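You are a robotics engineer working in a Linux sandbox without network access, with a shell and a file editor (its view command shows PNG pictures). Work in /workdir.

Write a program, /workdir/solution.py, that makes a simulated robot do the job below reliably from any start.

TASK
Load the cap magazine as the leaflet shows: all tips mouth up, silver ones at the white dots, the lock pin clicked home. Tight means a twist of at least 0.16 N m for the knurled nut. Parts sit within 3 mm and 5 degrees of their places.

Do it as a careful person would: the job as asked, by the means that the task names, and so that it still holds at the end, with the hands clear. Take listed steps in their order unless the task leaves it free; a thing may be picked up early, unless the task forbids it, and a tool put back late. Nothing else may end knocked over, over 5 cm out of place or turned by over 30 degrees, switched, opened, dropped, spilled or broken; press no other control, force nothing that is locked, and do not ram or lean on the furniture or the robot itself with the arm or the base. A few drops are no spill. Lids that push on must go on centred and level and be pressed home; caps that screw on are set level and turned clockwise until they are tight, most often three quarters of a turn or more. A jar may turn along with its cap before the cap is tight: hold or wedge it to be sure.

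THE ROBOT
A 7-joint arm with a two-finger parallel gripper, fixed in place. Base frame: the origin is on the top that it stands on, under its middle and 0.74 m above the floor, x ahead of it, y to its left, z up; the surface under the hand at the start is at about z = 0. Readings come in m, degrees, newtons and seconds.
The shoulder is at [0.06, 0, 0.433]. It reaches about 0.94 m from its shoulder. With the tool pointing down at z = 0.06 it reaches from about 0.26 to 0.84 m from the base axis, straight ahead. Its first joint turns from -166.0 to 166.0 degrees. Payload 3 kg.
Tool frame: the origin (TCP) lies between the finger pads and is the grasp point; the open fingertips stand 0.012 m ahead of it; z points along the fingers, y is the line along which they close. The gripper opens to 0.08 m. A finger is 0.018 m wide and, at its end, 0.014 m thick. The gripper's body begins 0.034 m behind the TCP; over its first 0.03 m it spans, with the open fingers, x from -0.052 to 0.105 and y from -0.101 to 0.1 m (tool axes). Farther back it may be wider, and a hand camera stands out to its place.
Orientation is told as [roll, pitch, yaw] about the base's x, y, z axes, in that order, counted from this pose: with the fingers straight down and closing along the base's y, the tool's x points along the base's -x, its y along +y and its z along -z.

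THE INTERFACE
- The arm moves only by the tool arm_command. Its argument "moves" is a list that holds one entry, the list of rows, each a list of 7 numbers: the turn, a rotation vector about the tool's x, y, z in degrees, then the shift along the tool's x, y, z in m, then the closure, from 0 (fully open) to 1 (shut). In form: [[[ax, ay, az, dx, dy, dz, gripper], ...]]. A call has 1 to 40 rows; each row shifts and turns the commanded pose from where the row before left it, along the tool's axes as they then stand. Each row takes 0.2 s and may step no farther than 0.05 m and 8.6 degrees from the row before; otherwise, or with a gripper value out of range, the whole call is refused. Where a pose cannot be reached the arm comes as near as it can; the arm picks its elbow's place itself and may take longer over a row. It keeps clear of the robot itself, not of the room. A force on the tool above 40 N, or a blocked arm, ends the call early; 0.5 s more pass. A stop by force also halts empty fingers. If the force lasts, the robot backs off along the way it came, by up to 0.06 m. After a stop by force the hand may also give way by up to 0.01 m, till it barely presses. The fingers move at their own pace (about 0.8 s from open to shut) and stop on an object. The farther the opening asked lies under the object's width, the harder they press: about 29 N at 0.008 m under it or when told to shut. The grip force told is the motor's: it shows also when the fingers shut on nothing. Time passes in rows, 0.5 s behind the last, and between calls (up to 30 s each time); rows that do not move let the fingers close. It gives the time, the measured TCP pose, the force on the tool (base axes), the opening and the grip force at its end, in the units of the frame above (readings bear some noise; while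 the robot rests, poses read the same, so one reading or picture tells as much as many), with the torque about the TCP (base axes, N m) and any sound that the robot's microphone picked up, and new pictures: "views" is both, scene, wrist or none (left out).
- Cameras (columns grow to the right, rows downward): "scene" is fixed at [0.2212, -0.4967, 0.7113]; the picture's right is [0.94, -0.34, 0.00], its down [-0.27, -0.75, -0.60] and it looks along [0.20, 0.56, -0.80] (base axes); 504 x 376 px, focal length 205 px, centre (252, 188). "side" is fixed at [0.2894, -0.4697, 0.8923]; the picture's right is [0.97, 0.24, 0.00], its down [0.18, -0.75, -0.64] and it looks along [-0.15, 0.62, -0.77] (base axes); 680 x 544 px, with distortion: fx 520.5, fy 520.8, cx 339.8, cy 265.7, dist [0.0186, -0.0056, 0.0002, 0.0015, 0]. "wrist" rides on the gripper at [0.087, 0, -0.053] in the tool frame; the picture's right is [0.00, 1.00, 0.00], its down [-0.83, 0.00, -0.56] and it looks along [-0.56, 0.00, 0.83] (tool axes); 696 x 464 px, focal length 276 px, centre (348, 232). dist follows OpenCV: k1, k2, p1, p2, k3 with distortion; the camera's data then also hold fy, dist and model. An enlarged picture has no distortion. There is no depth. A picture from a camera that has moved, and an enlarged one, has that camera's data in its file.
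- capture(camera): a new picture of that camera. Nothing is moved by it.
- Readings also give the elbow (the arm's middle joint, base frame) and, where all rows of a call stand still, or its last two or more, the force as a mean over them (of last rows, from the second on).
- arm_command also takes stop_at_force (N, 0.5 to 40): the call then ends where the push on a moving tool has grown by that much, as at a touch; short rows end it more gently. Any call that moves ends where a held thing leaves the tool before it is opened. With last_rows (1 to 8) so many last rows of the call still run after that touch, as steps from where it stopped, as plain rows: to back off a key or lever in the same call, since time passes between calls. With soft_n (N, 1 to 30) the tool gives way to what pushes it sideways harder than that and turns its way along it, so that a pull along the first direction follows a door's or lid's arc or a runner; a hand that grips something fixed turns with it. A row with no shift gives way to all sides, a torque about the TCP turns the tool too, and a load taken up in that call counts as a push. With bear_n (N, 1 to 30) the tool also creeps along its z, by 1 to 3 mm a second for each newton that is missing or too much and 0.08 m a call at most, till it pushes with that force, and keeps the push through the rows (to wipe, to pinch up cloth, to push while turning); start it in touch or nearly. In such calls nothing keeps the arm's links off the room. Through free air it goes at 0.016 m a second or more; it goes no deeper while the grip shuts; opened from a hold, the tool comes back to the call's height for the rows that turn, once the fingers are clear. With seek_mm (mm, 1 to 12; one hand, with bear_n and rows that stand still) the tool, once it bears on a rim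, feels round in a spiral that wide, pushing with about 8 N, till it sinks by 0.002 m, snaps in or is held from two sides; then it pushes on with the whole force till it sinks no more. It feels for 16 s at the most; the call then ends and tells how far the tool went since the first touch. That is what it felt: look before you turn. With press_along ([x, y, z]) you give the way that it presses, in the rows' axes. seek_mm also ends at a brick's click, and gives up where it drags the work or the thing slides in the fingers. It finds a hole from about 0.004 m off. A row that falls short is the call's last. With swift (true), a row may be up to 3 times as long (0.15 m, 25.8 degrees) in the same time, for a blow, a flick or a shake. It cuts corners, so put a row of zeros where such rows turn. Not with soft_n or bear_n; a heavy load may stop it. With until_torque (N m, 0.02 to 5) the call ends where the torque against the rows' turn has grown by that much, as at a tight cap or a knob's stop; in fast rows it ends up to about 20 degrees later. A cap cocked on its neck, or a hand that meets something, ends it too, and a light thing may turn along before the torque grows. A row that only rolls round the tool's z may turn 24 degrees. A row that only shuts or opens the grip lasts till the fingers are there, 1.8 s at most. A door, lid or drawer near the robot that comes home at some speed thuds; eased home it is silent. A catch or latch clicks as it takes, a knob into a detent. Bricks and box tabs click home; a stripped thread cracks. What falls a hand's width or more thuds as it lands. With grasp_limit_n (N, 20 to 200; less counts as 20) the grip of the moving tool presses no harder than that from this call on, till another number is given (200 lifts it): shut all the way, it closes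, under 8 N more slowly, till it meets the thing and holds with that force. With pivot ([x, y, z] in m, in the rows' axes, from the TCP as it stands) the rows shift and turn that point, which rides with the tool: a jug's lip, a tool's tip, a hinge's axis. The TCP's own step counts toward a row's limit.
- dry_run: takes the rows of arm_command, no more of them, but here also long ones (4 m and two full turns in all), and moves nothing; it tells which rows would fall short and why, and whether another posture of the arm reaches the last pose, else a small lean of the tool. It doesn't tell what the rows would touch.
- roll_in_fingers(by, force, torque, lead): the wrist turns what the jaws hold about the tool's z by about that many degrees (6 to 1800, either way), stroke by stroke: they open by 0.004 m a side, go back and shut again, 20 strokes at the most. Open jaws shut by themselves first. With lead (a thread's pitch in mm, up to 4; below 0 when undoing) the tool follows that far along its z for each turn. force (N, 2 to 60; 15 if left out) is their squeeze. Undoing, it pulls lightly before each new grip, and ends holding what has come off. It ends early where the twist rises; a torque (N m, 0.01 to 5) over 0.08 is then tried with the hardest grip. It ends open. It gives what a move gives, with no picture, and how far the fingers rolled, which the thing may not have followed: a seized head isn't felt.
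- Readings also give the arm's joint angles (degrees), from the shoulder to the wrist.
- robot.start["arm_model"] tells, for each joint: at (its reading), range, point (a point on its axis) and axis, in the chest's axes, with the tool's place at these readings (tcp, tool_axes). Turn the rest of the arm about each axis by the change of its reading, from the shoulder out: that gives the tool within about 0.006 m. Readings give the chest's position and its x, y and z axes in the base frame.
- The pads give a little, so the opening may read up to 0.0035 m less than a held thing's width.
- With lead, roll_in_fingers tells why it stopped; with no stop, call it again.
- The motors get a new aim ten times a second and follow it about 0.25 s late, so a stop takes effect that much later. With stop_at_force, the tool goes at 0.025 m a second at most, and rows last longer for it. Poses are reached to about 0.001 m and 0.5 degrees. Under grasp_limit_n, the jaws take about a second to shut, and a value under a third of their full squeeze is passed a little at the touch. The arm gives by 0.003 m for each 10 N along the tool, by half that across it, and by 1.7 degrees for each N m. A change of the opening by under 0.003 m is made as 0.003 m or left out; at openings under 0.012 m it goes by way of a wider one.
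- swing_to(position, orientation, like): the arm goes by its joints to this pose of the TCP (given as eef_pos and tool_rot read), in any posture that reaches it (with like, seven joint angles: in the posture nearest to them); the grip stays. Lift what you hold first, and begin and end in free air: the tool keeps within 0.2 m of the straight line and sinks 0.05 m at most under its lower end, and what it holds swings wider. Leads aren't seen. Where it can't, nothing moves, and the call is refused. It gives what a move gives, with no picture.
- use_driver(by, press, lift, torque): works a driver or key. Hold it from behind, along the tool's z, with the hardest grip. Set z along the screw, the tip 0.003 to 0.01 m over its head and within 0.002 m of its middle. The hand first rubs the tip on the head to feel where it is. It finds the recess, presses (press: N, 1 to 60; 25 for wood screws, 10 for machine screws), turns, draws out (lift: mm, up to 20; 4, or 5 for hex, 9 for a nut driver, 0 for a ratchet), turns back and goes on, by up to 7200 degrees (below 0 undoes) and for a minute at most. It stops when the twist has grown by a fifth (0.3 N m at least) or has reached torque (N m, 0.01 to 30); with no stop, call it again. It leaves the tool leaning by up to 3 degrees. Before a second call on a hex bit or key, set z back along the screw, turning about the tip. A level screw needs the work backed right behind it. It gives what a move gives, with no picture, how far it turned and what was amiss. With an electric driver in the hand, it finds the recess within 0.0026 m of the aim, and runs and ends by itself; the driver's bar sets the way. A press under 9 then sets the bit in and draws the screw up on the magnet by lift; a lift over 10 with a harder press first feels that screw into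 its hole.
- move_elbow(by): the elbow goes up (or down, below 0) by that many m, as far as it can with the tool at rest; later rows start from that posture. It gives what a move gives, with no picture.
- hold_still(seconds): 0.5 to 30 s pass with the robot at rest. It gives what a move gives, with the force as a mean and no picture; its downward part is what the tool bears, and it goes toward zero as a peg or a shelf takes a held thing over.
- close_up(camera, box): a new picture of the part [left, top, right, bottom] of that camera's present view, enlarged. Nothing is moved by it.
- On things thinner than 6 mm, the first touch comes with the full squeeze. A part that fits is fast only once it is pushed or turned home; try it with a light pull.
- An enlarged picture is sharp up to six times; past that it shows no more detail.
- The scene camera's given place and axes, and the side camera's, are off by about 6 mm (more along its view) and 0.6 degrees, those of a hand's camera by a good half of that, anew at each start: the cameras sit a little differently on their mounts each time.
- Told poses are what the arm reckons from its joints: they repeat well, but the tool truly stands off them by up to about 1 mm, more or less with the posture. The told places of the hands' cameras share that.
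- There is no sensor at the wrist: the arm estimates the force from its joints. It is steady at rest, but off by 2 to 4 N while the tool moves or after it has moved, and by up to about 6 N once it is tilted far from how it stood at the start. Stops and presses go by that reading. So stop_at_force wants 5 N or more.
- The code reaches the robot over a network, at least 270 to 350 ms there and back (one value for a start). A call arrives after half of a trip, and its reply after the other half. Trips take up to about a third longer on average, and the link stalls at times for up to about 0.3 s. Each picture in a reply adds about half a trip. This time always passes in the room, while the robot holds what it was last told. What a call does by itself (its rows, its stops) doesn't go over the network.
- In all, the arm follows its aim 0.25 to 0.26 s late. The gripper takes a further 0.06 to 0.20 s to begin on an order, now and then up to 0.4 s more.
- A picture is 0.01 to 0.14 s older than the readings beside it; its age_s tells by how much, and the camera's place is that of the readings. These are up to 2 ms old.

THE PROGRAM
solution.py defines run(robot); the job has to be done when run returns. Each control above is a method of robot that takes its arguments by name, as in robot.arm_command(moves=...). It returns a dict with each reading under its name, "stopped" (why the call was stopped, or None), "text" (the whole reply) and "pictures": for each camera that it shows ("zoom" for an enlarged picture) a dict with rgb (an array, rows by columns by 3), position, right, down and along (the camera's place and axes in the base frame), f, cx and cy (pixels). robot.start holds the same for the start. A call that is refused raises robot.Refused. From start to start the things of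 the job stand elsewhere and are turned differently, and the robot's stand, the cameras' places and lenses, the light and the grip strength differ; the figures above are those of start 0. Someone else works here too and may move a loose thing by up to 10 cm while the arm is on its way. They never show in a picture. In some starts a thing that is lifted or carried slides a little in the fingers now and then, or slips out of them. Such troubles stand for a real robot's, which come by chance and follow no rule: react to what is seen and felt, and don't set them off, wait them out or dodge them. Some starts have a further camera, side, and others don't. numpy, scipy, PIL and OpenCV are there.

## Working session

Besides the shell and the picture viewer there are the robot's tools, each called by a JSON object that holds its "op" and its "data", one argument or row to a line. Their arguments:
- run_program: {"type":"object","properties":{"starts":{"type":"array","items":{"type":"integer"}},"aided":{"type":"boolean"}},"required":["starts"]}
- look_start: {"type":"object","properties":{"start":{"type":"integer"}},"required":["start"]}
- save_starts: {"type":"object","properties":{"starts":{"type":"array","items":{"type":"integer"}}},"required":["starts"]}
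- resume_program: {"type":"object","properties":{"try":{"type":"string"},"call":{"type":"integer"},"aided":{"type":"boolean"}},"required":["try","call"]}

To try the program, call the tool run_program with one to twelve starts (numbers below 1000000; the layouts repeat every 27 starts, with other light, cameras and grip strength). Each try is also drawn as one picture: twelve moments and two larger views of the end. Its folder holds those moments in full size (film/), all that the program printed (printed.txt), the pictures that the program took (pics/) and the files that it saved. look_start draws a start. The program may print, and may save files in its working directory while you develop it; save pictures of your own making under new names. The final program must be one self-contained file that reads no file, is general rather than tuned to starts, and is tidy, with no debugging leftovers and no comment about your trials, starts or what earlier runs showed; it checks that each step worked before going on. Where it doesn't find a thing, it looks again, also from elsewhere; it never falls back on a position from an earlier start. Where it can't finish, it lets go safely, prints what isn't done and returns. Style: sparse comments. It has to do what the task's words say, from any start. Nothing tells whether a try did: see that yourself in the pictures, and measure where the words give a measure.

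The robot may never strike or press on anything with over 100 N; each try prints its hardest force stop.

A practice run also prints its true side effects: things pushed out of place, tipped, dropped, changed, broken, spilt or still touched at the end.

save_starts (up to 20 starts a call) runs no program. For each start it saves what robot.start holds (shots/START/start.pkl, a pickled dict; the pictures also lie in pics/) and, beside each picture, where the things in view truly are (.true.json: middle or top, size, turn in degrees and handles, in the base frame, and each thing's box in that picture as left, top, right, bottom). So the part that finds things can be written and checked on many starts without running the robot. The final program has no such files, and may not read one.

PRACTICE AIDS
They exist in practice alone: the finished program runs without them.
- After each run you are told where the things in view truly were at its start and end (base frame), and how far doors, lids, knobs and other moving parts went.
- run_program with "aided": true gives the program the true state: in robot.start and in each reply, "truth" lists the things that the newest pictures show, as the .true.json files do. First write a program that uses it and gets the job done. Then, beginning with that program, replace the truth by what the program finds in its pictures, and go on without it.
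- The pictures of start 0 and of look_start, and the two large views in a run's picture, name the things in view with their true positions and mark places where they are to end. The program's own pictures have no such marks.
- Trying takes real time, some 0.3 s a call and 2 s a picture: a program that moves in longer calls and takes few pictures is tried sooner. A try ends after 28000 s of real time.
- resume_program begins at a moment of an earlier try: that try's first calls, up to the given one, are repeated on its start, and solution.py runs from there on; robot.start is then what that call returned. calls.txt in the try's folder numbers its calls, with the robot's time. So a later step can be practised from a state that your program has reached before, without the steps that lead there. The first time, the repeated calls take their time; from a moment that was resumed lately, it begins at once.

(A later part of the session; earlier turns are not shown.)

```bash
cd /workdir && cat src/d_picture.py src/e_shapes.py src/f_kinds.py
```

```text
# ---------------------------------------------------------------- pictures

class Camera:
    """The hand camera: where the robot believes it (at, axes, in the tool's axes), and its offset from there."""

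    def __init__(self, first):
        self.f, self.size = first['f'], np.array(np.shape(first['rgb'])[1::-1])
        self.at, self.axes, self.offset = CAMERA_AT, CAMERA_AXES, np.zeros(6)


class Picture:
    def __init__(self, data, camera, gap):
        self.rgb, self.camera, self.gap = np.asarray(data['rgb']), camera, gap
        self.size = np.array(self.rgb.shape[1::-1])
        self.f, self.middle = data['f'], np.array([data['cx'], data['cy']], float)
        u, _, v = np.linalg.svd(np.stack([data['right'], data['down'], data['along']], 1).astype(float))
        self.told_at, self.told_axes = np.array(data['position'], float), u @ v
        self.tool_R = self.told_axes @ camera.axes.T
        self.tool_p = self.told_at - self.tool_R @ camera.at

    @property
    def eye(self):
        return self.told_at + self.told_axes @ self.camera.offset[:3]

    @property
    def axes(self):
        return self.told_axes @ spin(self.camera.offset[3:])

    def project(self, P):
        d = (P - self.eye) @ self.axes
        return d[..., :2] / np.maximum(d[..., 2:], 1e-3) * self.f + self.middle

    def ground(self, uv, z):
        ray = np.concatenate([(uv - self.middle) / self.f, np.ones_like(uv[..., :1])], -1) @ self.axes.T
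        return self.eye + ray * ((z - self.eye[2]) / np.minimum(ray[..., 2:], -0.05))

    def scale(self, p):
        """Pixels per metre at p."""
        return self.f / length(p - self.eye)

    def sample(self, image, uv):
        flat = (np.clip(uv, -9, 9999).reshape(-1, uv.shape[-2], 2) - 0.5).astype(np.float32)
        return cv2.remap(image, flat, None, cv2.INTER_LINEAR).reshape(uv.shape[:-1] + image.shape[2:])

    def paint(self, mask, P, value):
        uv = self.project(P[(P - self.eye) @ self.axes[:, 2] > 0.005])
        if len(uv) > 2:
            cv2.fillConvexPoly(mask, cv2.convexHull(np.clip(uv, -2e4, 2e4).astype(np.int32)), value)

    @cached_property
    def clear(self):
        """1 where the fingers are not in the way."""
        mask = np.ones(self.rgb.shape[:2], np.float32)
        for side in (1, -1):
            for piece in FINGER_OUTLINES:
                self.paint(mask, place_points((piece + [0, self.gap / 2, 0]) * [1, side, 1], self.tool_p, self.tool_R), 0)
        return mask

    @cached_property
    def soft(self):
        return cv2.GaussianBlur(np.sqrt(self.rgb.astype(np.float32) / 255), (0, 0), 1.0)

    @cached_property
    def slopes(self):
        """The structure tensor (trace, difference, cross term) in units of the picture's grain."""
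        gy, gx = np.gradient(self.soft, axis=(0, 1))
        tensor = np.stack([(gx * gx + gy * gy).sum(2), (gx * gx - gy * gy).sum(2), 2 * (gx * gy).sum(2)], -1)
        return tensor / (9 * np.percentile(tensor[::3, ::3, 0], 35) + 0.003 ** 2)

    def directions(self, blur):
        """The doubled direction of edges, of length 1 where they are distinct."""
        tensor = cv2.GaussianBlur(self.slopes, (0, 0), max(blur / 2, 0.3))
        return cv2.GaussianBlur(tensor[..., 1:] / (tensor[..., :1] + 1), (0, 0), max(blur / 2, 0.3)) * self.clear[..., None]

    @cached_property
    def colours(self):
        """Brightness, warmth and greenness, as logarithms against the table's blue."""
        log = np.log(cv2.GaussianBlur(self.rgb, (0, 0), 0.8).astype(np.float32) + 10)
        r, g, b = np.moveaxis(log, 2, 0)
        blue = (b - r > 0.22) & (b - g > 0.06) & (g - r > 0.1) & (g > 4.1)
        if blue.mean() > 0.03:
            blue &= b - r > 0.75 * np.percentile((b - r)[blue], 70)
        r, g, b = np.moveaxis(log - (np.median(log[blue], 0) if blue.mean() > 0.02 else np.log([115, 160, 205])), 2, 0)
        return np.stack([(r + g + b) / 3, r - b, g - (r + b) / 2], -1).astype(np.float32)

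    @cached_property
    def odd(self):
        """1 where something else than the table shows."""
        coarse = np.clip(self.colours * 100 + 128, 0, 255).astype(np.uint8)
        local = self.colours - (cv2.medianBlur(coarse, 31).astype(np.float32) - 128) / 100
        bright, warm, green = np.moveaxis(self.colours, 2, 0)
        return ((abs(warm) > 0.22) | (abs(green) > 0.15) | (bright < -0.95)
                | (local[..., 1] > 0.1) | (local[..., 0] > 0.2) & (bright > -0.2)).astype(np.uint8)

    @cached_property
    def table(self):
        """The outline of the table top in the picture."""
        _, labels, stats, _ = cv2.connectedComponentsWithStats(cv2.erode(1 - self.odd, np.ones((5, 5), np.uint8)))
        blue = np.bincount(labels.ravel(), ((abs(self.colours[..., 1]) < 0.12) & (abs(self.colours[..., 0]) < 0.4)).ravel())
        blue[0] = 0
        mask = (blue >= 0.2 * blue.max())[labels].astype(np.uint8)
        return np.vstack(cv2.findContours(mask, cv2.RETR_EXTERNAL, cv2.CHAIN_APPROX_NONE)[0])[:, 0]


# ---------------------------------------------------------------- matching edges

def ring(r, z, n, at=(0, 0), arc=(0, 360), face=1, hole=False):
    """Edge points in mm, each with its tangent and the normals of the two faces that meet there."""
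    out = heading(arc[0] + (np.arange(n) + 0.5) * (arc[1] - arc[0]) / n)
    up = np.tile(face * UP, (n, 1))
    return np.stack([np.array([*at, z]) + r * out, np.cross(UP, out), up, up if hole else out], 1)


def line(a, b, z, n):
    a, b = np.array([*a, z], float), np.array([*b, z], float)
    up = np.tile(UP, (n, 1))
    return np.stack([a + np.outer((np.arange(n) + 0.5) / n, b - a), np.tile(unit(b - a), (n, 1)), up, up], 1)


def rectangle(x, y, z, n, corner=0, at=0):
    return np.vstack([line((at + s * x, corner - y), (at + s * x, y - corner), z, n) for s in (1, -1)]
                     + [line((at + corner - x, s * y), (at + x - corner, s * y), z, n) for s in (1, -1)])


def dee(r, flat, z):
    a = np.degrees(np.arccos(flat / r))
    half = 0.85 * np.sqrt(r * r - flat * flat)
    return np.vstack([ring(r, z, 14, arc=(a + 5, 355 - a), hole=True), line((flat, -half), (flat, half), z, 6)])


class Shape:
    """The edges of a thing; profile lists (r, z) up its round side, which gives its silhouette."""

    def __init__(self, *outlines, profile=()):
        self.points, self.tangents, self.faces, self.walls = np.moveaxis(np.vstack(outlines), 1, 0)
        self.points = self.points / 1000
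        stations = [(np.add(a, np.subtract(b, a) * (i + 0.5) / n), unit(np.array([b[1] - a[1], a[0] - b[0]], float)))
                    for a, b, n in profile for i in range(n)]
        self.sides, self.normals = np.moveaxis(np.reshape(stations, (-1, 2, 2)), 1, 0)
        self.sides = self.sides / 1000

    def edges(self, p, R, eye):
        """The points and tangents that show from the eye, in the thing's own axes."""
        e = (eye - p) @ R
        view = e - self.points
        shown = ((view * self.faces).sum(1) > 0.1 * length(view)) | ((view * self.walls).sum(1) > 0.1 * length(view))
        P, T = [self.points[shown]], [self.tangents[shown]]
        (r, z), (nr, nz) = self.sides.T, self.normals.T
        cosine = (nr * r - nz * (e[2] - z)) / (nr * max(length(e[:2]), 1e-6))
        ok = abs(cosine) < 0.95
        for side in (1, -1):
            out = heading(bearing(e) + side * np.degrees(np.arccos(cosine[ok])))
            P.append(out * r[ok, None] + UP * z[ok, None])
            T.append(np.cross(out * nr[ok, None] + UP * nz[ok, None], unit(e - P[-1])))
        return np.vstack(P), np.vstack(T)


def edge_normals(picture, P, T):
    uv = picture.project(P)
    t = unit(picture.project(P + 1e-4 * T) - uv)
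    return uv, np.stack([t[:, 1], -t[:, 0]], 1)


def match(picture, shape, centres, turns, step, pivot=np.zeros(3)):
    """The best of these turns and places for the shape's pivot: (score from 0 to 1, p, R)."""
    middle = centres.mean(0)
    field = picture.directions(min(0.7 * step * picture.scale(middle), 9))
    best = (-1, middle, turns[0])
    for R in turns:
        P, T = shape.edges(middle - R @ pivot, R, picture.eye)
        P, T = (P - pivot) @ R.T, T @ R.T
        uv, n = edge_normals(picture, middle + P, T)
        doubled = np.stack([n[:, 0] ** 2 - n[:, 1] ** 2, 2 * n[:, 0] * n[:, 1]], 1).astype(np.float32)
        found = picture.sample(field, picture.project(centres[:, None] + P)).reshape(len(centres), -1)
        scores = found @ doubled.ravel() / max(picture.sample(picture.clear, uv[None]).sum(), 0.6 * len(P))
        k = scores.argmax()
        if scores[k] > best[0]:
            best = (scores[k], centres[k] - R @ pivot, R)
    return best


def grid(middle, reach, step, axes=np.eye(3)[:2]):
    g = np.arange(-round(reach / step), round(reach / step) + 1) * step
    offsets = np.stack(np.meshgrid(g, g), -1).reshape(-1, 2)
    return middle + offsets[length(offsets) <= reach + step / 2] @ axes


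class EdgePoints:
    """Where a picture shows the edges of a shape that stands about at (p, R)."""

    def __init__(self, picture, shape, p, R, reach):
        P, T = shape.edges(p, R, picture.eye)
        uv, n = edge_normals(picture, p + P @ R.T, T @ R.T)
        self.picture, self.scale = picture, picture.scale(p)
        span = max(reach * self.scale, 2.0)
        s = np.linspace(-1, 1, 2 * int(min(2 * span, 25)) + 1)
        probes = uv[:, None] + n[:, None] * (s * span)[:, None]
        shown = picture.sample(picture.clear, probes).min(1) > 0.99
        trace, difference, cross = np.moveaxis(picture.sample(picture.slopes, probes), 2, 0)
        along = difference * (n[:, :1] ** 2 - n[:, 1:] ** 2) + cross * 2 * n[:, :1] * n[:, 1:]
        normal = [picture.sample(picture.soft, probes + k * n[:, None]) for k in (0.75, -0.75)]
        strength = length(normal[0] - normal[1])
        k, i = (strength * (1 - 0.3 * s * s)).argmax(1), np.arange(len(P))
        found = shown & (k > 0) & (k < len(s) - 1) & (along[i, k] > 0.5 * (trace[i, k] + 1))
        k, i = k[found], i[found]
        a, b, c = strength[i, k - 1], strength[i, k], strength[i, k + 1]
        offset = s[k] + np.clip(0.5 * (a - c) / np.minimum(a - 2 * b + c, -1e-9), -1, 1) * (s[1] - s[0])
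        self.points, self.normals, self.uv = P[i], n[i], uv[i] + n[i] * offset[:, None] * span
        self.expected = max(shown.sum(), 0.5 * len(P), 1)

    def misses(self, p, R):
        """In mm."""
        return ((self.picture.project(p + self.points @ R.T) - self.uv) * self.normals).sum(1) / self.scale * 1000


def refine(picture, shape, p, R, freedom, reaches):
    """Fits a pose that is free along the rows of freedom (shift, turn): (share of the edges that fit, p, R)."""
    def pose(x):
        twist = x @ freedom
        return p + twist[:3], spin(twist[3:]) @ R

    x = np.zeros(len(freedom))
    for reach in reaches:
        edges = EdgePoints(picture, shape, *pose(x), reach)
        slopes = np.stack([edges.misses(*pose(x + d)) - edges.misses(*pose(x - d)) for d in 0.05 * np.eye(len(x))], 1) / 0.1
        for _ in range(8):
            misses = edges.misses(*pose(x))
            weighted = slopes.T / (1 + (misses / max(250 * reach, 0.15)) ** 2)
            x = x - np.linalg.solve(weighted @ slopes + 0.03 * np.eye(len(x)), weighted @ misses + 0.03 * x)
    return ((abs(edges.misses(*pose(x))) < 0.25 + 600 / edges.scale).sum() / edges.expected, *pose(x))


ANY_WAY = np.diag([0.002] * 3 + [0.03] * 3)
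SLIDING, PLANAR, LEVEL = ANY_WAY[:2], ANY_WAY[[0, 1, 5]], ANY_WAY[[0, 1, 2, 5]]


# ---------------------------------------------------------------- the things

POCKETS = 18 + 36 * np.arange(10)
DOTTED = (18, 126, 162, 270)
POCKET_RING, POST_AT = 0.047, 0.08
WHEEL_SEAT, COVER_SEAT, NUT_SEAT, PIN_SEAT, SHOULDER_TOP, STUD_TOP = 0.026, 0.051, 0.069, 0.055, 0.068, 0.0812


def holes(r, z, n, places):
    return np.vstack([ring(r, z, n, at, hole=True) for at in places])


UPRIGHT, LYING, INVERTED = turn(1, [0, 90, 180])


class Kind:
    """rests: (axes, height of the origin) on a flat top; period: how it repeats about its axis, 0 if it is round."""

    def __init__(self, name, shape, solids, radius, period, rests=((UPRIGHT, 0),), middle=0.0):
        self.name, self.shape, self.solids, self.radius, self.period = name, shape, solids, radius, period
        self.rests, self.middle = rests, middle * UP
        self.corners = np.vstack([s.corners for s in solids])
        self.extent = length(self.corners - self.middle).max()


DRUM = Kind('drum', Shape(ring(67.8, 32, 48), ring(63.3, 32, 30, hole=True), ring(8.8, 50.5, 20, (80, 0)),
                          holes(3, 50.5, 12, [(80, 0)]), rectangle(97.3, 77.3, 11.6, 9, 4)),
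            [slab(0.0973, 0.0773, 0, 0.0116), column(0.068, 0, 0.032), column(0.008, 0, SHOULDER_TOP),
             column(0.004, 0, STUD_TOP), column(0.0088, 0, 0.0505, (POST_AT, 0))], 0.068, 360, middle=0.032)
WHEEL = Kind('wheel', Shape(ring(60.3, 13.2, 30), holes(8.3, 13.2, 8, 47 * heading(POCKETS)[:, :2]),
                            holes(3.6, 13.3, 12, 31 * heading(DOTTED)[:, :2]), ring(14.9, 25, 12), dee(8.4, 5.5, 25)),
             [column(0.0605, 0, 0.0132), column(0.015, 0, 0.025)], 0.06, 360, middle=0.013)
COVER = Kind('cover', Shape(ring(14.9, 17.9, 24), dee(8.4, 5.5, 17.9), ring(64, 4, 40, arc=(22, 338)),
                            holes(4.05, 4, 12, [(80, 0)]), holes(7.1, 4, 12, [(0, 47)]),
                            line((62, 21.2), (85, 10.8), 4, 8), line((62, -21.2), (85, -10.8), 4, 8)),
             [column(0.064, 0, 0.004), slab(0.016, 0.014, 0, 0.004, (0.076, 0)), column(0.015, 0, 0.018)], 0.064, 360, middle=0.004)
NUT = Kind('nut', Shape(ring(14.85, 16, 30), holes(4.25, 16, 12, [(0, 0)]), ring(14.85, 5.9, 24, face=-1),
                        profile=[((14.85, 6), (14.85, 15), 3)]),
           [column(0.015, 0, 0.016)], 0.015, 0, middle=0.011)
TIP = Shape(ring(8, 22.8, 24), holes(6.25, 22.8, 20, [(0, 0)]),
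            profile=[((3, 0), (5.6, 2), 1), ((5.6, 2), (7.4, 4.5), 1), ((7.4, 4.5), (8, 8), 2), ((8, 8), (8, 21), 5)])
SILVER, COPPER = (Kind(f'{metal} tip', TIP, [column(0.008, 0, 0.0228)], 0.008, 0, ((UPRIGHT, 0), (LYING, 0.008)), 0.013)
                  for metal in ('silver', 'copper'))
SUNK_TIP = Kind('tip', Shape(ring(8, 22.8, 24), holes(6.25, 22.8, 20, [(0, 0)]), profile=[((8, 14), (8, 21), 3)]),
                [column(0.008, 0.015, 0.0228)], 0.008, 0, middle=0.019)
PIN = Kind('pin', Shape(ring(8, 0, 20, face=-1), ring(6.4, 19, 14), ring(1.6, -20, 6, face=-1),
                        profile=[((1.6, -20), (2.7, -16), 2), ((2.7, -16), (2.7, -1), 5), ((8, 1), (8, 16.5), 8),
                                 ((8, 17), (6.4, 19), 1)]),
           [column(0.008, 0, 0.019), column(0.003, -0.02, 0)], 0.008, 0, ((LYING, 0.008), (UPRIGHT, 0.021)), 0.009)
SUNK_PIN = Kind('pin', Shape(ring(8, 0, 20, face=-1), ring(6.4, 19, 14), profile=[((8, 1), (8, 16.5), 8), ((8, 17), (6.4, 19), 1)]),
                [column(0.008, 0, 0.019)], 0.008, 0, middle=0.009)
HOLES = {'long block': [(x, y) for x in (-20, 20) for y in (-40, 0, 40)],
         'square block': [(x, y) for x in (-20, 20) for y in (-20, 20)]}
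LONG_BLOCK = Kind('long block', Shape(rectangle(36, 57, 15, 14, 6), holes(8.6, 15, 8, HOLES['long block'])),
                  [slab(0.036, 0.057, 0, 0.015)], 0.038, 180, middle=0.015)
SQUARE_BLOCK = Kind('square block', Shape(rectangle(36, 36, 15, 12, 6), holes(8.6, 15, 8, HOLES['square block'])),
                    [slab(0.037, 0.037, 0, 0.015)], 0.038, 90, middle=0.015)
PIN_BLOCK = Kind('pin block', Shape(rectangle(20, 20, 21, 10, 5), holes(3.6, 21, 10, [(0, 0)])),
                 [slab(0.02, 0.02, 0, 0.021)], 0.022, 90, middle=0.021)
CLUTTER = Kind('something', None, [column(0.015, 0, 0.028)], 0.015, 0)
LEAFLET = Kind('leaflet', None, [Solid([(1, 0, 0), (-1, 0, 0), (0, -265, 156.5), (0, 265, 36.5), UP],
                                       [(x, *yz) for x in (-0.215, 0.215)
                                        for yz in ((-0.006, 0), (0.154, 0.272), (0.2, 0))])], 0.2, 360)
WANTED = {WHEEL: 1, SILVER: 4, COPPER: 6, COVER: 1, NUT: 1, PIN: 1}


class Thing:
    def __init__(self, kind, p, R):
        self.kind, self.p, self.R = kind, p, R

    @property
    def middle(self):
        return self.p + self.R @ self.kind.middle

    @property
    def solids(self):
        return [s.placed(self.p, self.R) for s in self.kind.solids]

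    @property
    def yaw(self):
        return bearing(self.R[:, 0])

    def moved(self, p, R):
        return Thing(self.kind, p + R @ self.p, R @ self.R)

    def seen_from(self, p, R):
        return Thing(self.kind, (self.p - p) @ R, R.T @ self.R)


class Room:
    """What is known to be where."""

    def __init__(self):
        self.furniture = [*STAND, TABLE]
        self.drum, self.fixed, self.loose = None, [], []
        self.table = None

    def solids(self, *but):
        return self.furniture + [s for t in self.fixed + self.loose if t not in but for s in t.solids]

    def all(self, *kinds):
        return [t for t in self.loose if t.kind in kinds]

    def floor(self, p, below, *but):
        """The height of the highest top at p that lies lower than below."""
        return max(s.high[2] for s in self.solids(*but)
                   if s is TABLE or (s.high[2] < below and s.distance(at_height(p, s.high[2] - 0.001)[None])[0] < 0))

    def missing(self):
        return [k for k, n in WANTED.items() if sum(t.kind is k for t in self.fixed + self.loose) < n]
```

```bash
cd /workdir && cat src/g_sight.py src/h_plan.py
```

```text
# ---------------------------------------------------------------- finding things

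SURE = 0.48
OFFSET_SPREAD = np.array([0.004, 0.004, 0.006, 0.006, 0.006, 0.006])
LEAFLET_FACE = np.array([[0.21, 0, 0], [0, 0.1565, 0.265]])


def quality_of(picture, kind, share, p, R):
    return np.sqrt(share * max(match(picture, kind.shape, p[None], [R], 0.0007)[0], 0))


class Sight:
    def __init__(self, arm, room):
        self.arm, self.room, self.camera = arm, room, Camera(arm.robot.start['pictures']['wrist'])

    def picture(self, p=None, radius=None):
        """A new picture, enlarged to that radius round p if one is given."""
        arm, camera = self.arm, self.camera
        if p is None:
            return Picture(arm.robot.capture(camera='wrist')['pictures']['wrist'], camera, arm.gap)
        d = ((p - arm.p) @ arm.R - camera.at) @ camera.axes - camera.offset[:3]
        focal = camera.f / max(d[2], 0.02)
        half = camera.size / 2 * np.clip(2 * radius * focal / camera.size[1], 1 / 6, 1)
        middle = np.clip(d[:2] * focal + camera.size / 2, half, camera.size - half)
        box = [int(round(x)) for x in (*middle - half, *middle + half)]
        return Picture(arm.robot.close_up(camera='wrist', box=box)['pictures']['zoom'], camera, arm.gap)

    def fit(self, picture, kind, around, reach, rest, floor=0.0, yaw=None, play=180):
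        """The best pose of a kind that rests on the floor near a place: (quality, thing)."""
        axes, height = rest
        step = np.clip(max(kind.radius / 12, reach / 12), 0.001, 0.004)
        period = kind.period if axes is UPRIGHT else 360 * (axes is LYING)
        span, pace = min(period / 2, 180 if yaw is None else play), min(np.degrees(1.4 * step / kind.extent), 8)
        turns = turn(2, (yaw or 0) + np.arange(-(span // pace), span // pace + 1) * pace) @ axes
        centres = grid(at_height(around, floor + height + (axes @ kind.middle)[2]), reach, step)
        _, p, R = match(picture, kind.shape, centres, turns, step, kind.middle)
        freedom = PLANAR if period else SLIDING
        _, p, R = refine(picture, kind.shape, p, R, freedom, (1.3 * step, 0.7 * step))
        if kind is WHEEL and span > 18:
            _, p, R = match(picture, kind.shape, p[None], turn(2, POCKETS - 18) @ R, 0.001)
        share, p, R = refine(picture, kind.shape, p, R, freedom, (0.001, 0.0007))
        return quality_of(picture, kind, share, p, R), Thing(kind, p, R)

    def tint(self, picture, thing):
        """Its middling brightness, its warmth where it is warmest and its middling greenness."""
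        mask = np.zeros(picture.rgb.shape[:2], np.uint8)
        body = thing.solids[0].corners
        picture.paint(mask, 0.8 * body + 0.2 * body.mean(0), 1)
        shown = mask * picture.clear > 0
        return np.diag(np.percentile(picture.colours[shown], (50, 75, 50), 0)) if shown.any() else np.full(3, np.nan)

    def metal(self, picture, thing):
        return COPPER if self.tint(picture, thing)[1] > 0.75 else SILVER

    def coloured_right(self, picture, thing):
        bright, warm, green = self.tint(picture, thing)
        if thing.kind is PIN:
            return warm > 0.75 and green < -0.3
        if thing.kind is COPPER:
            return warm > 0.75 and green > -0.35
        if thing.kind is SILVER:
            return warm < 0.75 and bright > -0.9
        return warm < 0.75 and (bright > -0.4 if thing.kind is COVER else bright < 0)

    def find_drum(self, picture):
        cell = 0.003
        g = np.arange(-0.6, 0.6, cell)
        places = at_height(picture.eye, 0.032) + np.stack([*np.meshgrid(g, g), np.zeros((len(g), len(g)))], -1)
        warm = picture.sample((picture.colours[..., 1] > 0.75).astype(np.float32), picture.project(places))
        r = length(np.stack(np.meshgrid(*[np.arange(-32, 33) * cell] * 2), -1))
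        inside, outside = r < 0.064, (r > 0.08) & (r < 0.096)
        score = cv2.filter2D(warm, -1, inside / inside.sum() - outside / outside.sum())
        for _ in range(3):
            spot = places.reshape(-1, 3)[score.argmax()]
            quality, drum = self.fit(self.picture(spot, 0.14), DRUM, spot, 0.018, DRUM.rests[0])
            if quality > 0.42:
                return drum
            score[apart(places, spot) < 0.06] = -1
        return None

    def find_wall(self, picture):
        """The wall stands along the table's edge behind the drum."""
        normals = heading(self.room.drum.yaw + 90 + np.arange(-15, 15.1, 0.5))
        depth = picture.ground(picture.table.astype(float), 0.0) @ normals.T
        edge = np.percentile(depth, 99.5, 0)
        inside = ((picture.table > 4) & (picture.table < picture.size - 4)).all(1)
        k = ((abs(depth[inside] - edge) < 0.005).sum(0) - 2 * abs(np.arange(len(normals)) - 30)).argmax()
        return slab(1, 2, 0, 2, (edge[k] + 1, 0)).placed(0 * UP, turn(2, bearing(normals[k])))

    def find_leaflet(self, picture):
        """The pose at which its face covers paper, and has the table round it: (score, thing)."""
        bright, warm, _ = np.moveaxis(picture.colours, 2, 0)
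        paper = np.where((bright > 0) & (warm > 0.3), 1.0, np.where(picture.odd, -0.2, -1.0))
        rim = [(x, 0) for x in np.linspace(-1, 1, 15)] + [(x, y) for x in (-1, 1) for y in np.linspace(0.05, 1, 10)]
        inward = np.array([(-x * (abs(x) == 1) / 0.21, (y == 0) / 0.308) for x, y in rim])
        drum = self.room.drum
        best = (-1, drum.p + 0.2 * drum.R[:, 1], drum.yaw)
        for reach, step, span, pace in ((0.4, 0.012, 48, 4), (0.018, 0.003, 5, 1)):
            field = cv2.GaussianBlur((paper * picture.clear).astype(np.float32), (0, 0), 0.4 * step * picture.scale(drum.p))
            places, found = grid(best[1], reach, step), []
            for yaw in best[2] + np.arange(-span, span + 1, pace):
                inner, outer = (picture.sample(field, picture.project(
                    places[:, None] + (rim + side * (0.003 + 0.7 * step) * inward) @ LEAFLET_FACE @ turn(2, yaw).T)) for side in (1, -1))
                score = np.minimum(inner, -outer).clip(0).mean(1) + 0.3 * inner.mean(1)
                found.append((score.max(), places[score.argmax()], yaw))
            best = max(found, key=lambda f: f[0])
        return best[0], Thing(LEAFLET, best[1], turn(2, best[2]))

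    def calibrate(self, views):
        """Fits the camera's offset and the drum's pose to views (picture, tool p, tool R); gives how many served."""
        drum, camera = self.room.drum, self.camera
        camera.at = np.mean([(picture.told_at - p) @ R for picture, p, R in views], 0)
        camera.axes = Rotation.from_matrix([R.T @ picture.told_axes for picture, _, R in views]).mean().as_matrix()
        marks = np.vstack([0.066 * heading(np.arange(0, 360, 60)) + 0.032 * UP, [POST_AT, 0, 0.05]])

        def misses(x):
            camera.offset = x[:6] * OFFSET_SPREAD
            drum.p, drum.R = start + x[6:8] @ (0.03 * np.eye(3)[:2]), turn(2, yaw + 4 * x[8])
            return np.concatenate([(picture.project(drum.p + marks @ drum.R.T) - uv).ravel() / picture.scale(drum.p) / spread
                                   for picture, uv, spread in sightings] + [x])

        start, yaw, x = drum.p, drum.yaw, np.zeros(9)
        for search in (0.02, 0.004):
            sightings = []
            for picture, _, _ in views:
                p, R = max((match(picture, DRUM.shape, grid(drum.p + dz * UP, search, 0.002), [drum.R], 0.002)
                            for dz in np.linspace(-0.6, 0.6, 7) * search), key=lambda found: found[0])[1:]
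                share, p, R = refine(picture, DRUM.shape, p, R, ANY_WAY, (0.004, 0.003, 0.002, 0.001, 0.0007))
                if share > 0.55:
                    sightings.append((picture, picture.project(p + marks @ R.T), 0.0004 + 0.002 * length(picture.eye - p)))
            x = least_squares(misses, x, loss='soft_l1', f_scale=2).x
            misses(x)
        return len(sightings)

    def scan(self):
        """Adds the things on the table that are in view and not yet known."""
        picture, room = self.picture(), self.room
        unknown = cv2.fillConvexPoly(np.zeros_like(picture.odd), cv2.convexHull(picture.table), 1) & (picture.clear > 0)
        unknown = cv2.erode(unknown, np.ones((7, 7), np.uint8)) & picture.odd
        for outline in cv2.findContours(unknown, cv2.RETR_LIST, cv2.CHAIN_APPROX_SIMPLE)[0]:
            if cv2.contourArea(outline) < np.pi * (0.013 * picture.f / picture.eye[2]) ** 2:
                cv2.drawContours(unknown, [outline], 0, 1, -1)

        def explain(solids, margin):
            mask = np.zeros_like(unknown)
            for s in solids:
                picture.paint(mask, s.corners, 1)
            unknown[cv2.dilate(mask, cv2.getStructuringElement(cv2.MORPH_ELLIPSE, (2 * margin + 1,) * 2)) > 0] = 0

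        explain(STAND + [s for t in room.fixed for s in t.solids], 4)
        explain([s for t in room.loose if t.kind is not CLUTTER for s in t.solids], 3)
        cell = 0.0015
        g = np.arange(-0.45, 0.45, cell)
        places = at_height(picture.eye, 0.012) + np.stack([*np.meshgrid(g, g), np.zeros((len(g), len(g)))], -1)
        pixels = picture.project(places)
        near = (apart(places, picture.eye) < 0.9 * picture.eye[2]) & (apart(places, SHOULDER) < 0.95)
        for block in room.all(LONG_BLOCK, SQUARE_BLOCK):
            self.scan_block(block)
        for _ in range(45):
            depth = cv2.distanceTransform(picture.sample(unknown, pixels) * near, cv2.DIST_L2, 5) * cell
            spot, radius = places.reshape(-1, 3)[depth.argmax()], depth.max()
            if radius < 0.0035:
                break
            thing = self.identify(spot, radius)
            if thing:
                self.add(thing)
                explain(thing.solids + (self.scan_block(thing) if thing.kind.name in HOLES else []), 3)
            elif 0.006 < radius < 0.03 and clearance(spot[None, None], room.solids(), beneath=False)[0] > 0.015:
                room.loose.append(Thing(CLUTTER, at_height(spot, 0), UPRIGHT))
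            explain([column(0.8 * radius if thing else 1.3 * radius, 0.011, 0.013, spot)], 1)

    def add(self, thing):
        """Enters a thing unless it is known already; it takes the place of what could not be named there."""
        room = self.room
        if all(t.kind is not thing.kind or apart(t.middle, thing.middle) > 0.012 for t in room.loose + room.fixed):
            room.loose = [t for t in room.loose if t.kind is not CLUTTER or apart(t.p, thing.middle) > thing.kind.extent + 0.012]
            room.loose.append(thing)

    def identify(self, spot, radius):
        picture = self.picture(spot, 1.8 * radius + 0.025)
        kinds = [k for k in (*WANTED, LONG_BLOCK, SQUARE_BLOCK, PIN_BLOCK)
                 if (0.012 if k is COVER else 0.4 * k.radius) < radius < 1.6 * k.radius + 0.005
                 and (k.shape is TIP or not any(t.kind is k for t in self.room.loose + self.room.fixed))]
        found = []
        for kind in kinds:
            reach = 0.012 + 0.4 * abs(kind.radius - radius) + 0.02 * (kind is LONG_BLOCK)
            for rest in kind.rests[:1 if kind is PIN else 2] if kind is not COPPER else ():
                quality, thing = self.fit(picture, kind, spot, reach, rest)
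                if kind is SILVER:
                    thing.kind = self.metal(picture, thing)
                if quality > SURE and self.coloured_right(picture, thing):
                    found.append((quality + 2 * min(kind.extent, 0.07) + 0.1 * (rest is kind.rests[0]), thing))
        return max(found, key=lambda f: f[0])[1] if found else None

    def scan_block(self, block):
        """Adds the tips that stand in a block and gives their solids."""
        if apart(block.p, self.arm.p + self.arm.R @ CAMERA_AT) > 0.3:
            return []
        picture, solids = self.picture(block.middle, 0.075), []
        for hole in HOLES[block.kind.name]:
            tip = self.tip_at(picture, block.p + block.R @ np.array([*hole, 4]) / 1000)
            if tip:
                self.add(tip)
                solids += tip.solids
        return solids

    def tip_at(self, picture, p):
        """The tip that stands in a dark hole at p, if there is one."""
        quality, tip = self.fit(picture, SUNK_TIP, p, 0.003, (UPRIGHT, 0), p[2])
        bright, warm, _ = self.tint(picture, tip)
        if quality > SURE and (warm > 0.9 or bright > -0.4):
            return Thing(self.metal(picture, tip), tip.p, tip.R)
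        return None

    def confirm(self, thing):
        """The thing as it is seen from close by, or None if it is not about there."""
        kind = thing.kind
        picture = self.picture(thing.middle, kind.extent + 0.016)
        rest = min(kind.rests, key=lambda rest: abs(rest[0][2, 2] - thing.R[2, 2]))
        yaw = bearing(thing.R[:, 2 if rest[0] is LYING else 0])
        quality, seen = self.fit(picture, kind, thing.middle, 0.008, rest, thing.p[2] - rest[1], yaw, 12)
        return seen if quality > SURE and self.coloured_right(picture, seen) else None

    def seated(self, goal):
        """The thing that is seen at its goal in the magazine, or None."""
        picture = self.picture(goal.middle, goal.kind.extent + 0.016)
        if goal.kind.shape is TIP:
            seen = self.tip_at(picture, goal.p)
            return seen if seen and seen.kind is goal.kind else None
        kind = SUNK_PIN if goal.kind is PIN else goal.kind
        _, seen = self.fit(picture, kind, goal.middle, 0.003, (UPRIGHT, 0), goal.p[2], goal.yaw, 5)
        share, p, R = refine(picture, kind.shape, seen.p, seen.R, LEVEL if kind.period else ANY_WAY[:3], (0.0015, 0.001, 0.0007))
        good = quality_of(picture, kind, share, p, R) > 0.35 and length(p - goal.p) < 0.003
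        return Thing(goal.kind, at_height(seen.p, goal.p[2]), seen.R) if good else None

    def hold(self, held):
        """How a thing sits in the fingers now (in the tool's axes), or None if it can't be made out."""
        kind, arm = held.kind, self.arm
        picture = self.picture(arm.p + arm.R @ held.middle, 1.3 * kind.extent + 0.012)
        expected = held.moved(picture.tool_p, picture.tool_R)
        x, y, z = picture.tool_R.T
        freedom = ANY_WAY if kind.period else np.array([[*0.002 * x, 0, 0, 0], [*0.002 * z, 0, 0, 0], [*0.0003 * y, 0, 0, 0],
                                                        [0, 0, 0, *0.03 * y]])
        pivot = (PAD - held.p) @ held.R
        turns = [spin(np.radians(pitch) * y) @ expected.R @ turn(2, yaw)
                 for pitch in np.arange(-10, 11) * (1.5 if kind.period else 4) for yaw in ((-6, -3, 0, 3, 6) if kind.period else (0,))]
        places = grid(picture.tool_p + picture.tool_R @ PAD, 0.011, 0.001, np.array([x, z]))
        found = []
        for bonus, (p, R) in ((0.04, (expected.p, expected.R)), (0, match(picture, kind.shape, places, turns, 0.0012, pivot)[1:])):
            share, p, R = refine(picture, kind.shape, p, R, freedom, (0.002, 0.0012, 0.0008, 0.0006))
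            found.append((quality_of(picture, kind, share, p, R) + bonus, Thing(kind, p, R)))
        quality, seen = max(found, key=lambda f: f[0])
        return seen.seen_from(picture.tool_p, picture.tool_R) if quality > 0.4 else None


# ---------------------------------------------------------------- choosing poses

WAYS_OUT = [0.05 * UP, 0.02 * UP] + [0.06 * h + z * UP for z in (0.05, 0.005) for h in heading(np.arange(0, 360, 45))]


class Approach:
    """A working pose of the tool; it is reached from posture by way of hover and above."""

    def __init__(self, p, R, above, hover, posture, cost):
        self.p, self.R, self.above, self.hover, self.posture, self.cost = p, R, above, hover, posture, cost


def approaches(solids, near, p, R, costs, gap, rise=0.0, load=None, margin=0.004):
    """The tool poses at which hand and arm keep clear, best first. load: the points of what is held there."""
    fingers = finger_points(gap)
    heights = np.linspace(0, rise, 4 if rise else 1)
    finger_room = np.min([clearance(place_points(fingers, p + h * UP, R), solids, beneath=False) for h in heights], 0)
    hand_room = np.min([clearance(place_points(HAND, p + h * UP, R), solids) for h in heights], 0)
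    costs = costs + 5000 * np.maximum(0.007 - finger_room, 0) + 1500 * np.maximum(0.018 - hand_room, 0)
    queue = [(costs[i], i, None) for i in np.nonzero((finger_room > 0.3 * margin) & (hand_room > margin))[0]]
    heapq.heapify(queue)
    while queue:
        cost, i, approach = heapq.heappop(queue)
        if approach:
            yield approach
            continue
        q, effort = best_posture(p[i], R[i], solids, near)
        if q is None:
            continue
        above, way, posture = p[i] + rise * UP, 0 * UP, q
        if rise:
            way, posture = way_out(solids, q, above, R[i], np.vstack([fingers, HAND]), None if load is None else load + rise * UP)
        if posture is not None:
            cost += effort + 200 * length(way[:2])
            heapq.heappush(queue, (cost, i, Approach(p[i], R[i], above, above + way, posture, cost)))


def way_out(solids, q, p, R, points, load):
    points = place_points(points, p, R)
    if load is not None:
        points = np.vstack([points, load])
    at_first = clearance(points[None], solids)[0]
    room = np.min([clearance(points + share * np.array(WAYS_OUT)[:, None], solids) + 0.008 * (1 - share)
                   for share in (0.25, 0.5, 0.75, 1)], 0)
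    for k in np.argsort(-np.minimum(room, 0.012), kind='stable')[:4]:
        if room[k] > max(min(at_first - 0.001, 0.008), 0.002):
            posture = best_posture(p + WAYS_OUT[k], R, solids, q, 0.6)[0]
            if posture is not None and abs(posture - q).max() < 45:
                return WAYS_OUT[k], posture
    return 0 * UP, None


def viewpoints(target, distance, yaw):
    """Tool poses that see the target in the middle of the part of the picture that the fingers leave free."""
    leans = [0 * UP] + [np.radians(a) * h for a in (12, 24, 36) for h in heading(np.arange(0, 360, 45))]
    options = [(spin(lean), offset) for lean in leans for offset in range(-180, 180, 20)]
    R = np.array([L @ attitude(yaw + offset, 22) for L, offset in options])
    p = np.array([target + distance * L[:, 2] for L, _ in options]) - R @ CAMERA_AT
    return p, R, np.array([angle_between(L[:, 2], UP) + 0.4 * abs(offset) for L, offset in options])


# Heights along a thing's axis: where the pads go when it stands and when it lies, and the top that lies under them.
GRIPS = {WHEEL: (0.02, 0, 0.0132), COVER: (0.012, 0, 0.004), NUT: (0.0142, 0, 0), SILVER: (0.0235, 0.019, 0),
         COPPER: (0.0235, 0.019, 0), PIN: (0.0125, 0.0125, 0)}
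WIDTHS = {WHEEL: 0.03, COVER: 0.03, NUT: 0.03, SILVER: 0.016, COPPER: 0.016, PIN: 0.016}


def finger_depth(R):
    """How far the fingers reach below the tool's origin."""
    return -(R[..., 2, :] @ finger_points(0.016).T).min(-1)


class Planner:
    def __init__(self, arm, room):
        self.arm, self.room, self.refused = arm, room, []

    def dislike(self, p, R):
        return sum(60.0 * ((length(p - at) < 0.03) & (rotation_between(R, axes) < 18)) for at, axes in self.refused)

    def grips(self, thing):
        kind, axis = thing.kind, thing.R[:, 2]
        standing, lying, deck = GRIPS[kind]
        floor = self.room.floor(thing.middle, thing.middle[2] + 0.004, thing)
        if abs(axis[2]) > 0.5:
            yaw, tilt = np.reshape(np.meshgrid(np.arange(0, 360, 10), (0, 12, -12, 24, -24, 35, -33, 46)), (2, -1))
            pad, floor, costs = thing.p + standing * axis, max(floor, thing.p[2] + deck), 1.2 * abs(tilt) + 10.0 * (tilt != 0)
        else:
            yaw, tilt = np.reshape(np.meshgrid(bearing(axis) + np.array([0, 180]), (0, 46, 41, 51, -30)), (2, -1))
            pad, costs = thing.p + lying * axis, 3.0 * np.minimum(abs(tilt), abs(tilt - 46))
        R = attitude(yaw, tilt)
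        p = pad - R @ PAD
        p[:, 2] = np.maximum(p[:, 2], floor + 0.0015 + finger_depth(R))
        load = np.vstack([s.corners for s in thing.solids])
        return approaches(self.room.solids(thing), self.arm.q, p, R, costs + self.dislike(p, R), WIDTHS[kind] + 0.014, 0.03, load)

    def tool_for(self, held, goal, spins):
        R = turn(2, spins) @ goal.R @ held.R.T
        p = goal.p - R @ held.p
        if held.kind.shape is TIP or goal.p[2] < 0.01:
            floor = self.room.floor(goal.middle, goal.middle[2] + 0.004)
            p[..., 2] = np.maximum(p[..., 2], floor + (0.003 if floor else 0.0012) + finger_depth(R))
        return p, R

    def puts(self, held, goal, near):
        spins = np.arange(0, 360, 10) if not held.kind.period and goal.R[2, 2] > 0.5 else np.zeros(1)
        p, R = self.tool_for(held, goal, spins)
        on_shaft = apart(goal.p, self.room.drum.p) < 0.01
        rise = STUD_TOP + 0.008 - goal.p[2] if on_shaft else 0.036
        load = np.vstack([s.corners for s in goal.solids])
        return approaches(self.room.solids(), near, p, R, self.dislike(p, R) + 0 * spins, WIDTHS[held.kind] + 0.008, rise, load)

    def transfer(self, thing, goal):
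        """The best grip with which a thing can be brought to its goal in one go."""
        best, known = (np.inf, None), {}
        for grip in self.grips(thing):
            if grip.cost > best[0] - 8:
                break
            held = thing.seen_from(grip.p, grip.R)
            key = tuple(held.R[:, 2 * (not thing.kind.period):].round(2).ravel())
            if key not in known:
                level = thing.kind is not NUT or abs(held.R[2, 2]) > 0.999
                known[key] = next(self.puts(held, goal, grip.posture), None) if level else None
            if known[key] and grip.cost + known[key].cost < best[0]:
                best = (grip.cost + known[key].cost, grip)
        return best[1]

    def free_spots(self, kind):
        """Free places on the table within easy reach, the nearest first."""
        spots = grid(at_height(self.room.drum.p, 0), 0.5, 0.025)
        inside = np.array([cv2.pointPolygonTest(self.room.table, (x, y), True) for x, y, _ in spots.tolist()])
        spots = spots[(inside > 0.1) & (abs(apart(spots, SHOULDER) - 0.5) < 0.2)]
        solids = [s for s in self.room.solids() if s is not TABLE]
        room = np.min([clearance((spots + z * UP)[:, None], solids, cap=0.2) for z in (0.003, 0.08)], 0) - kind.extent
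        cost = apart(spots, self.arm.p) + abs(apart(spots, SHOULDER) - 0.47) + 8 * np.maximum(0.1 - room, 0)
        chosen = []
        for k in np.argsort(cost):
            if room[k] > 0.02 and all(apart(spots[k], c) > 0.08 for c in chosen):
                chosen.append(spots[k])
        return chosen[:8]
```

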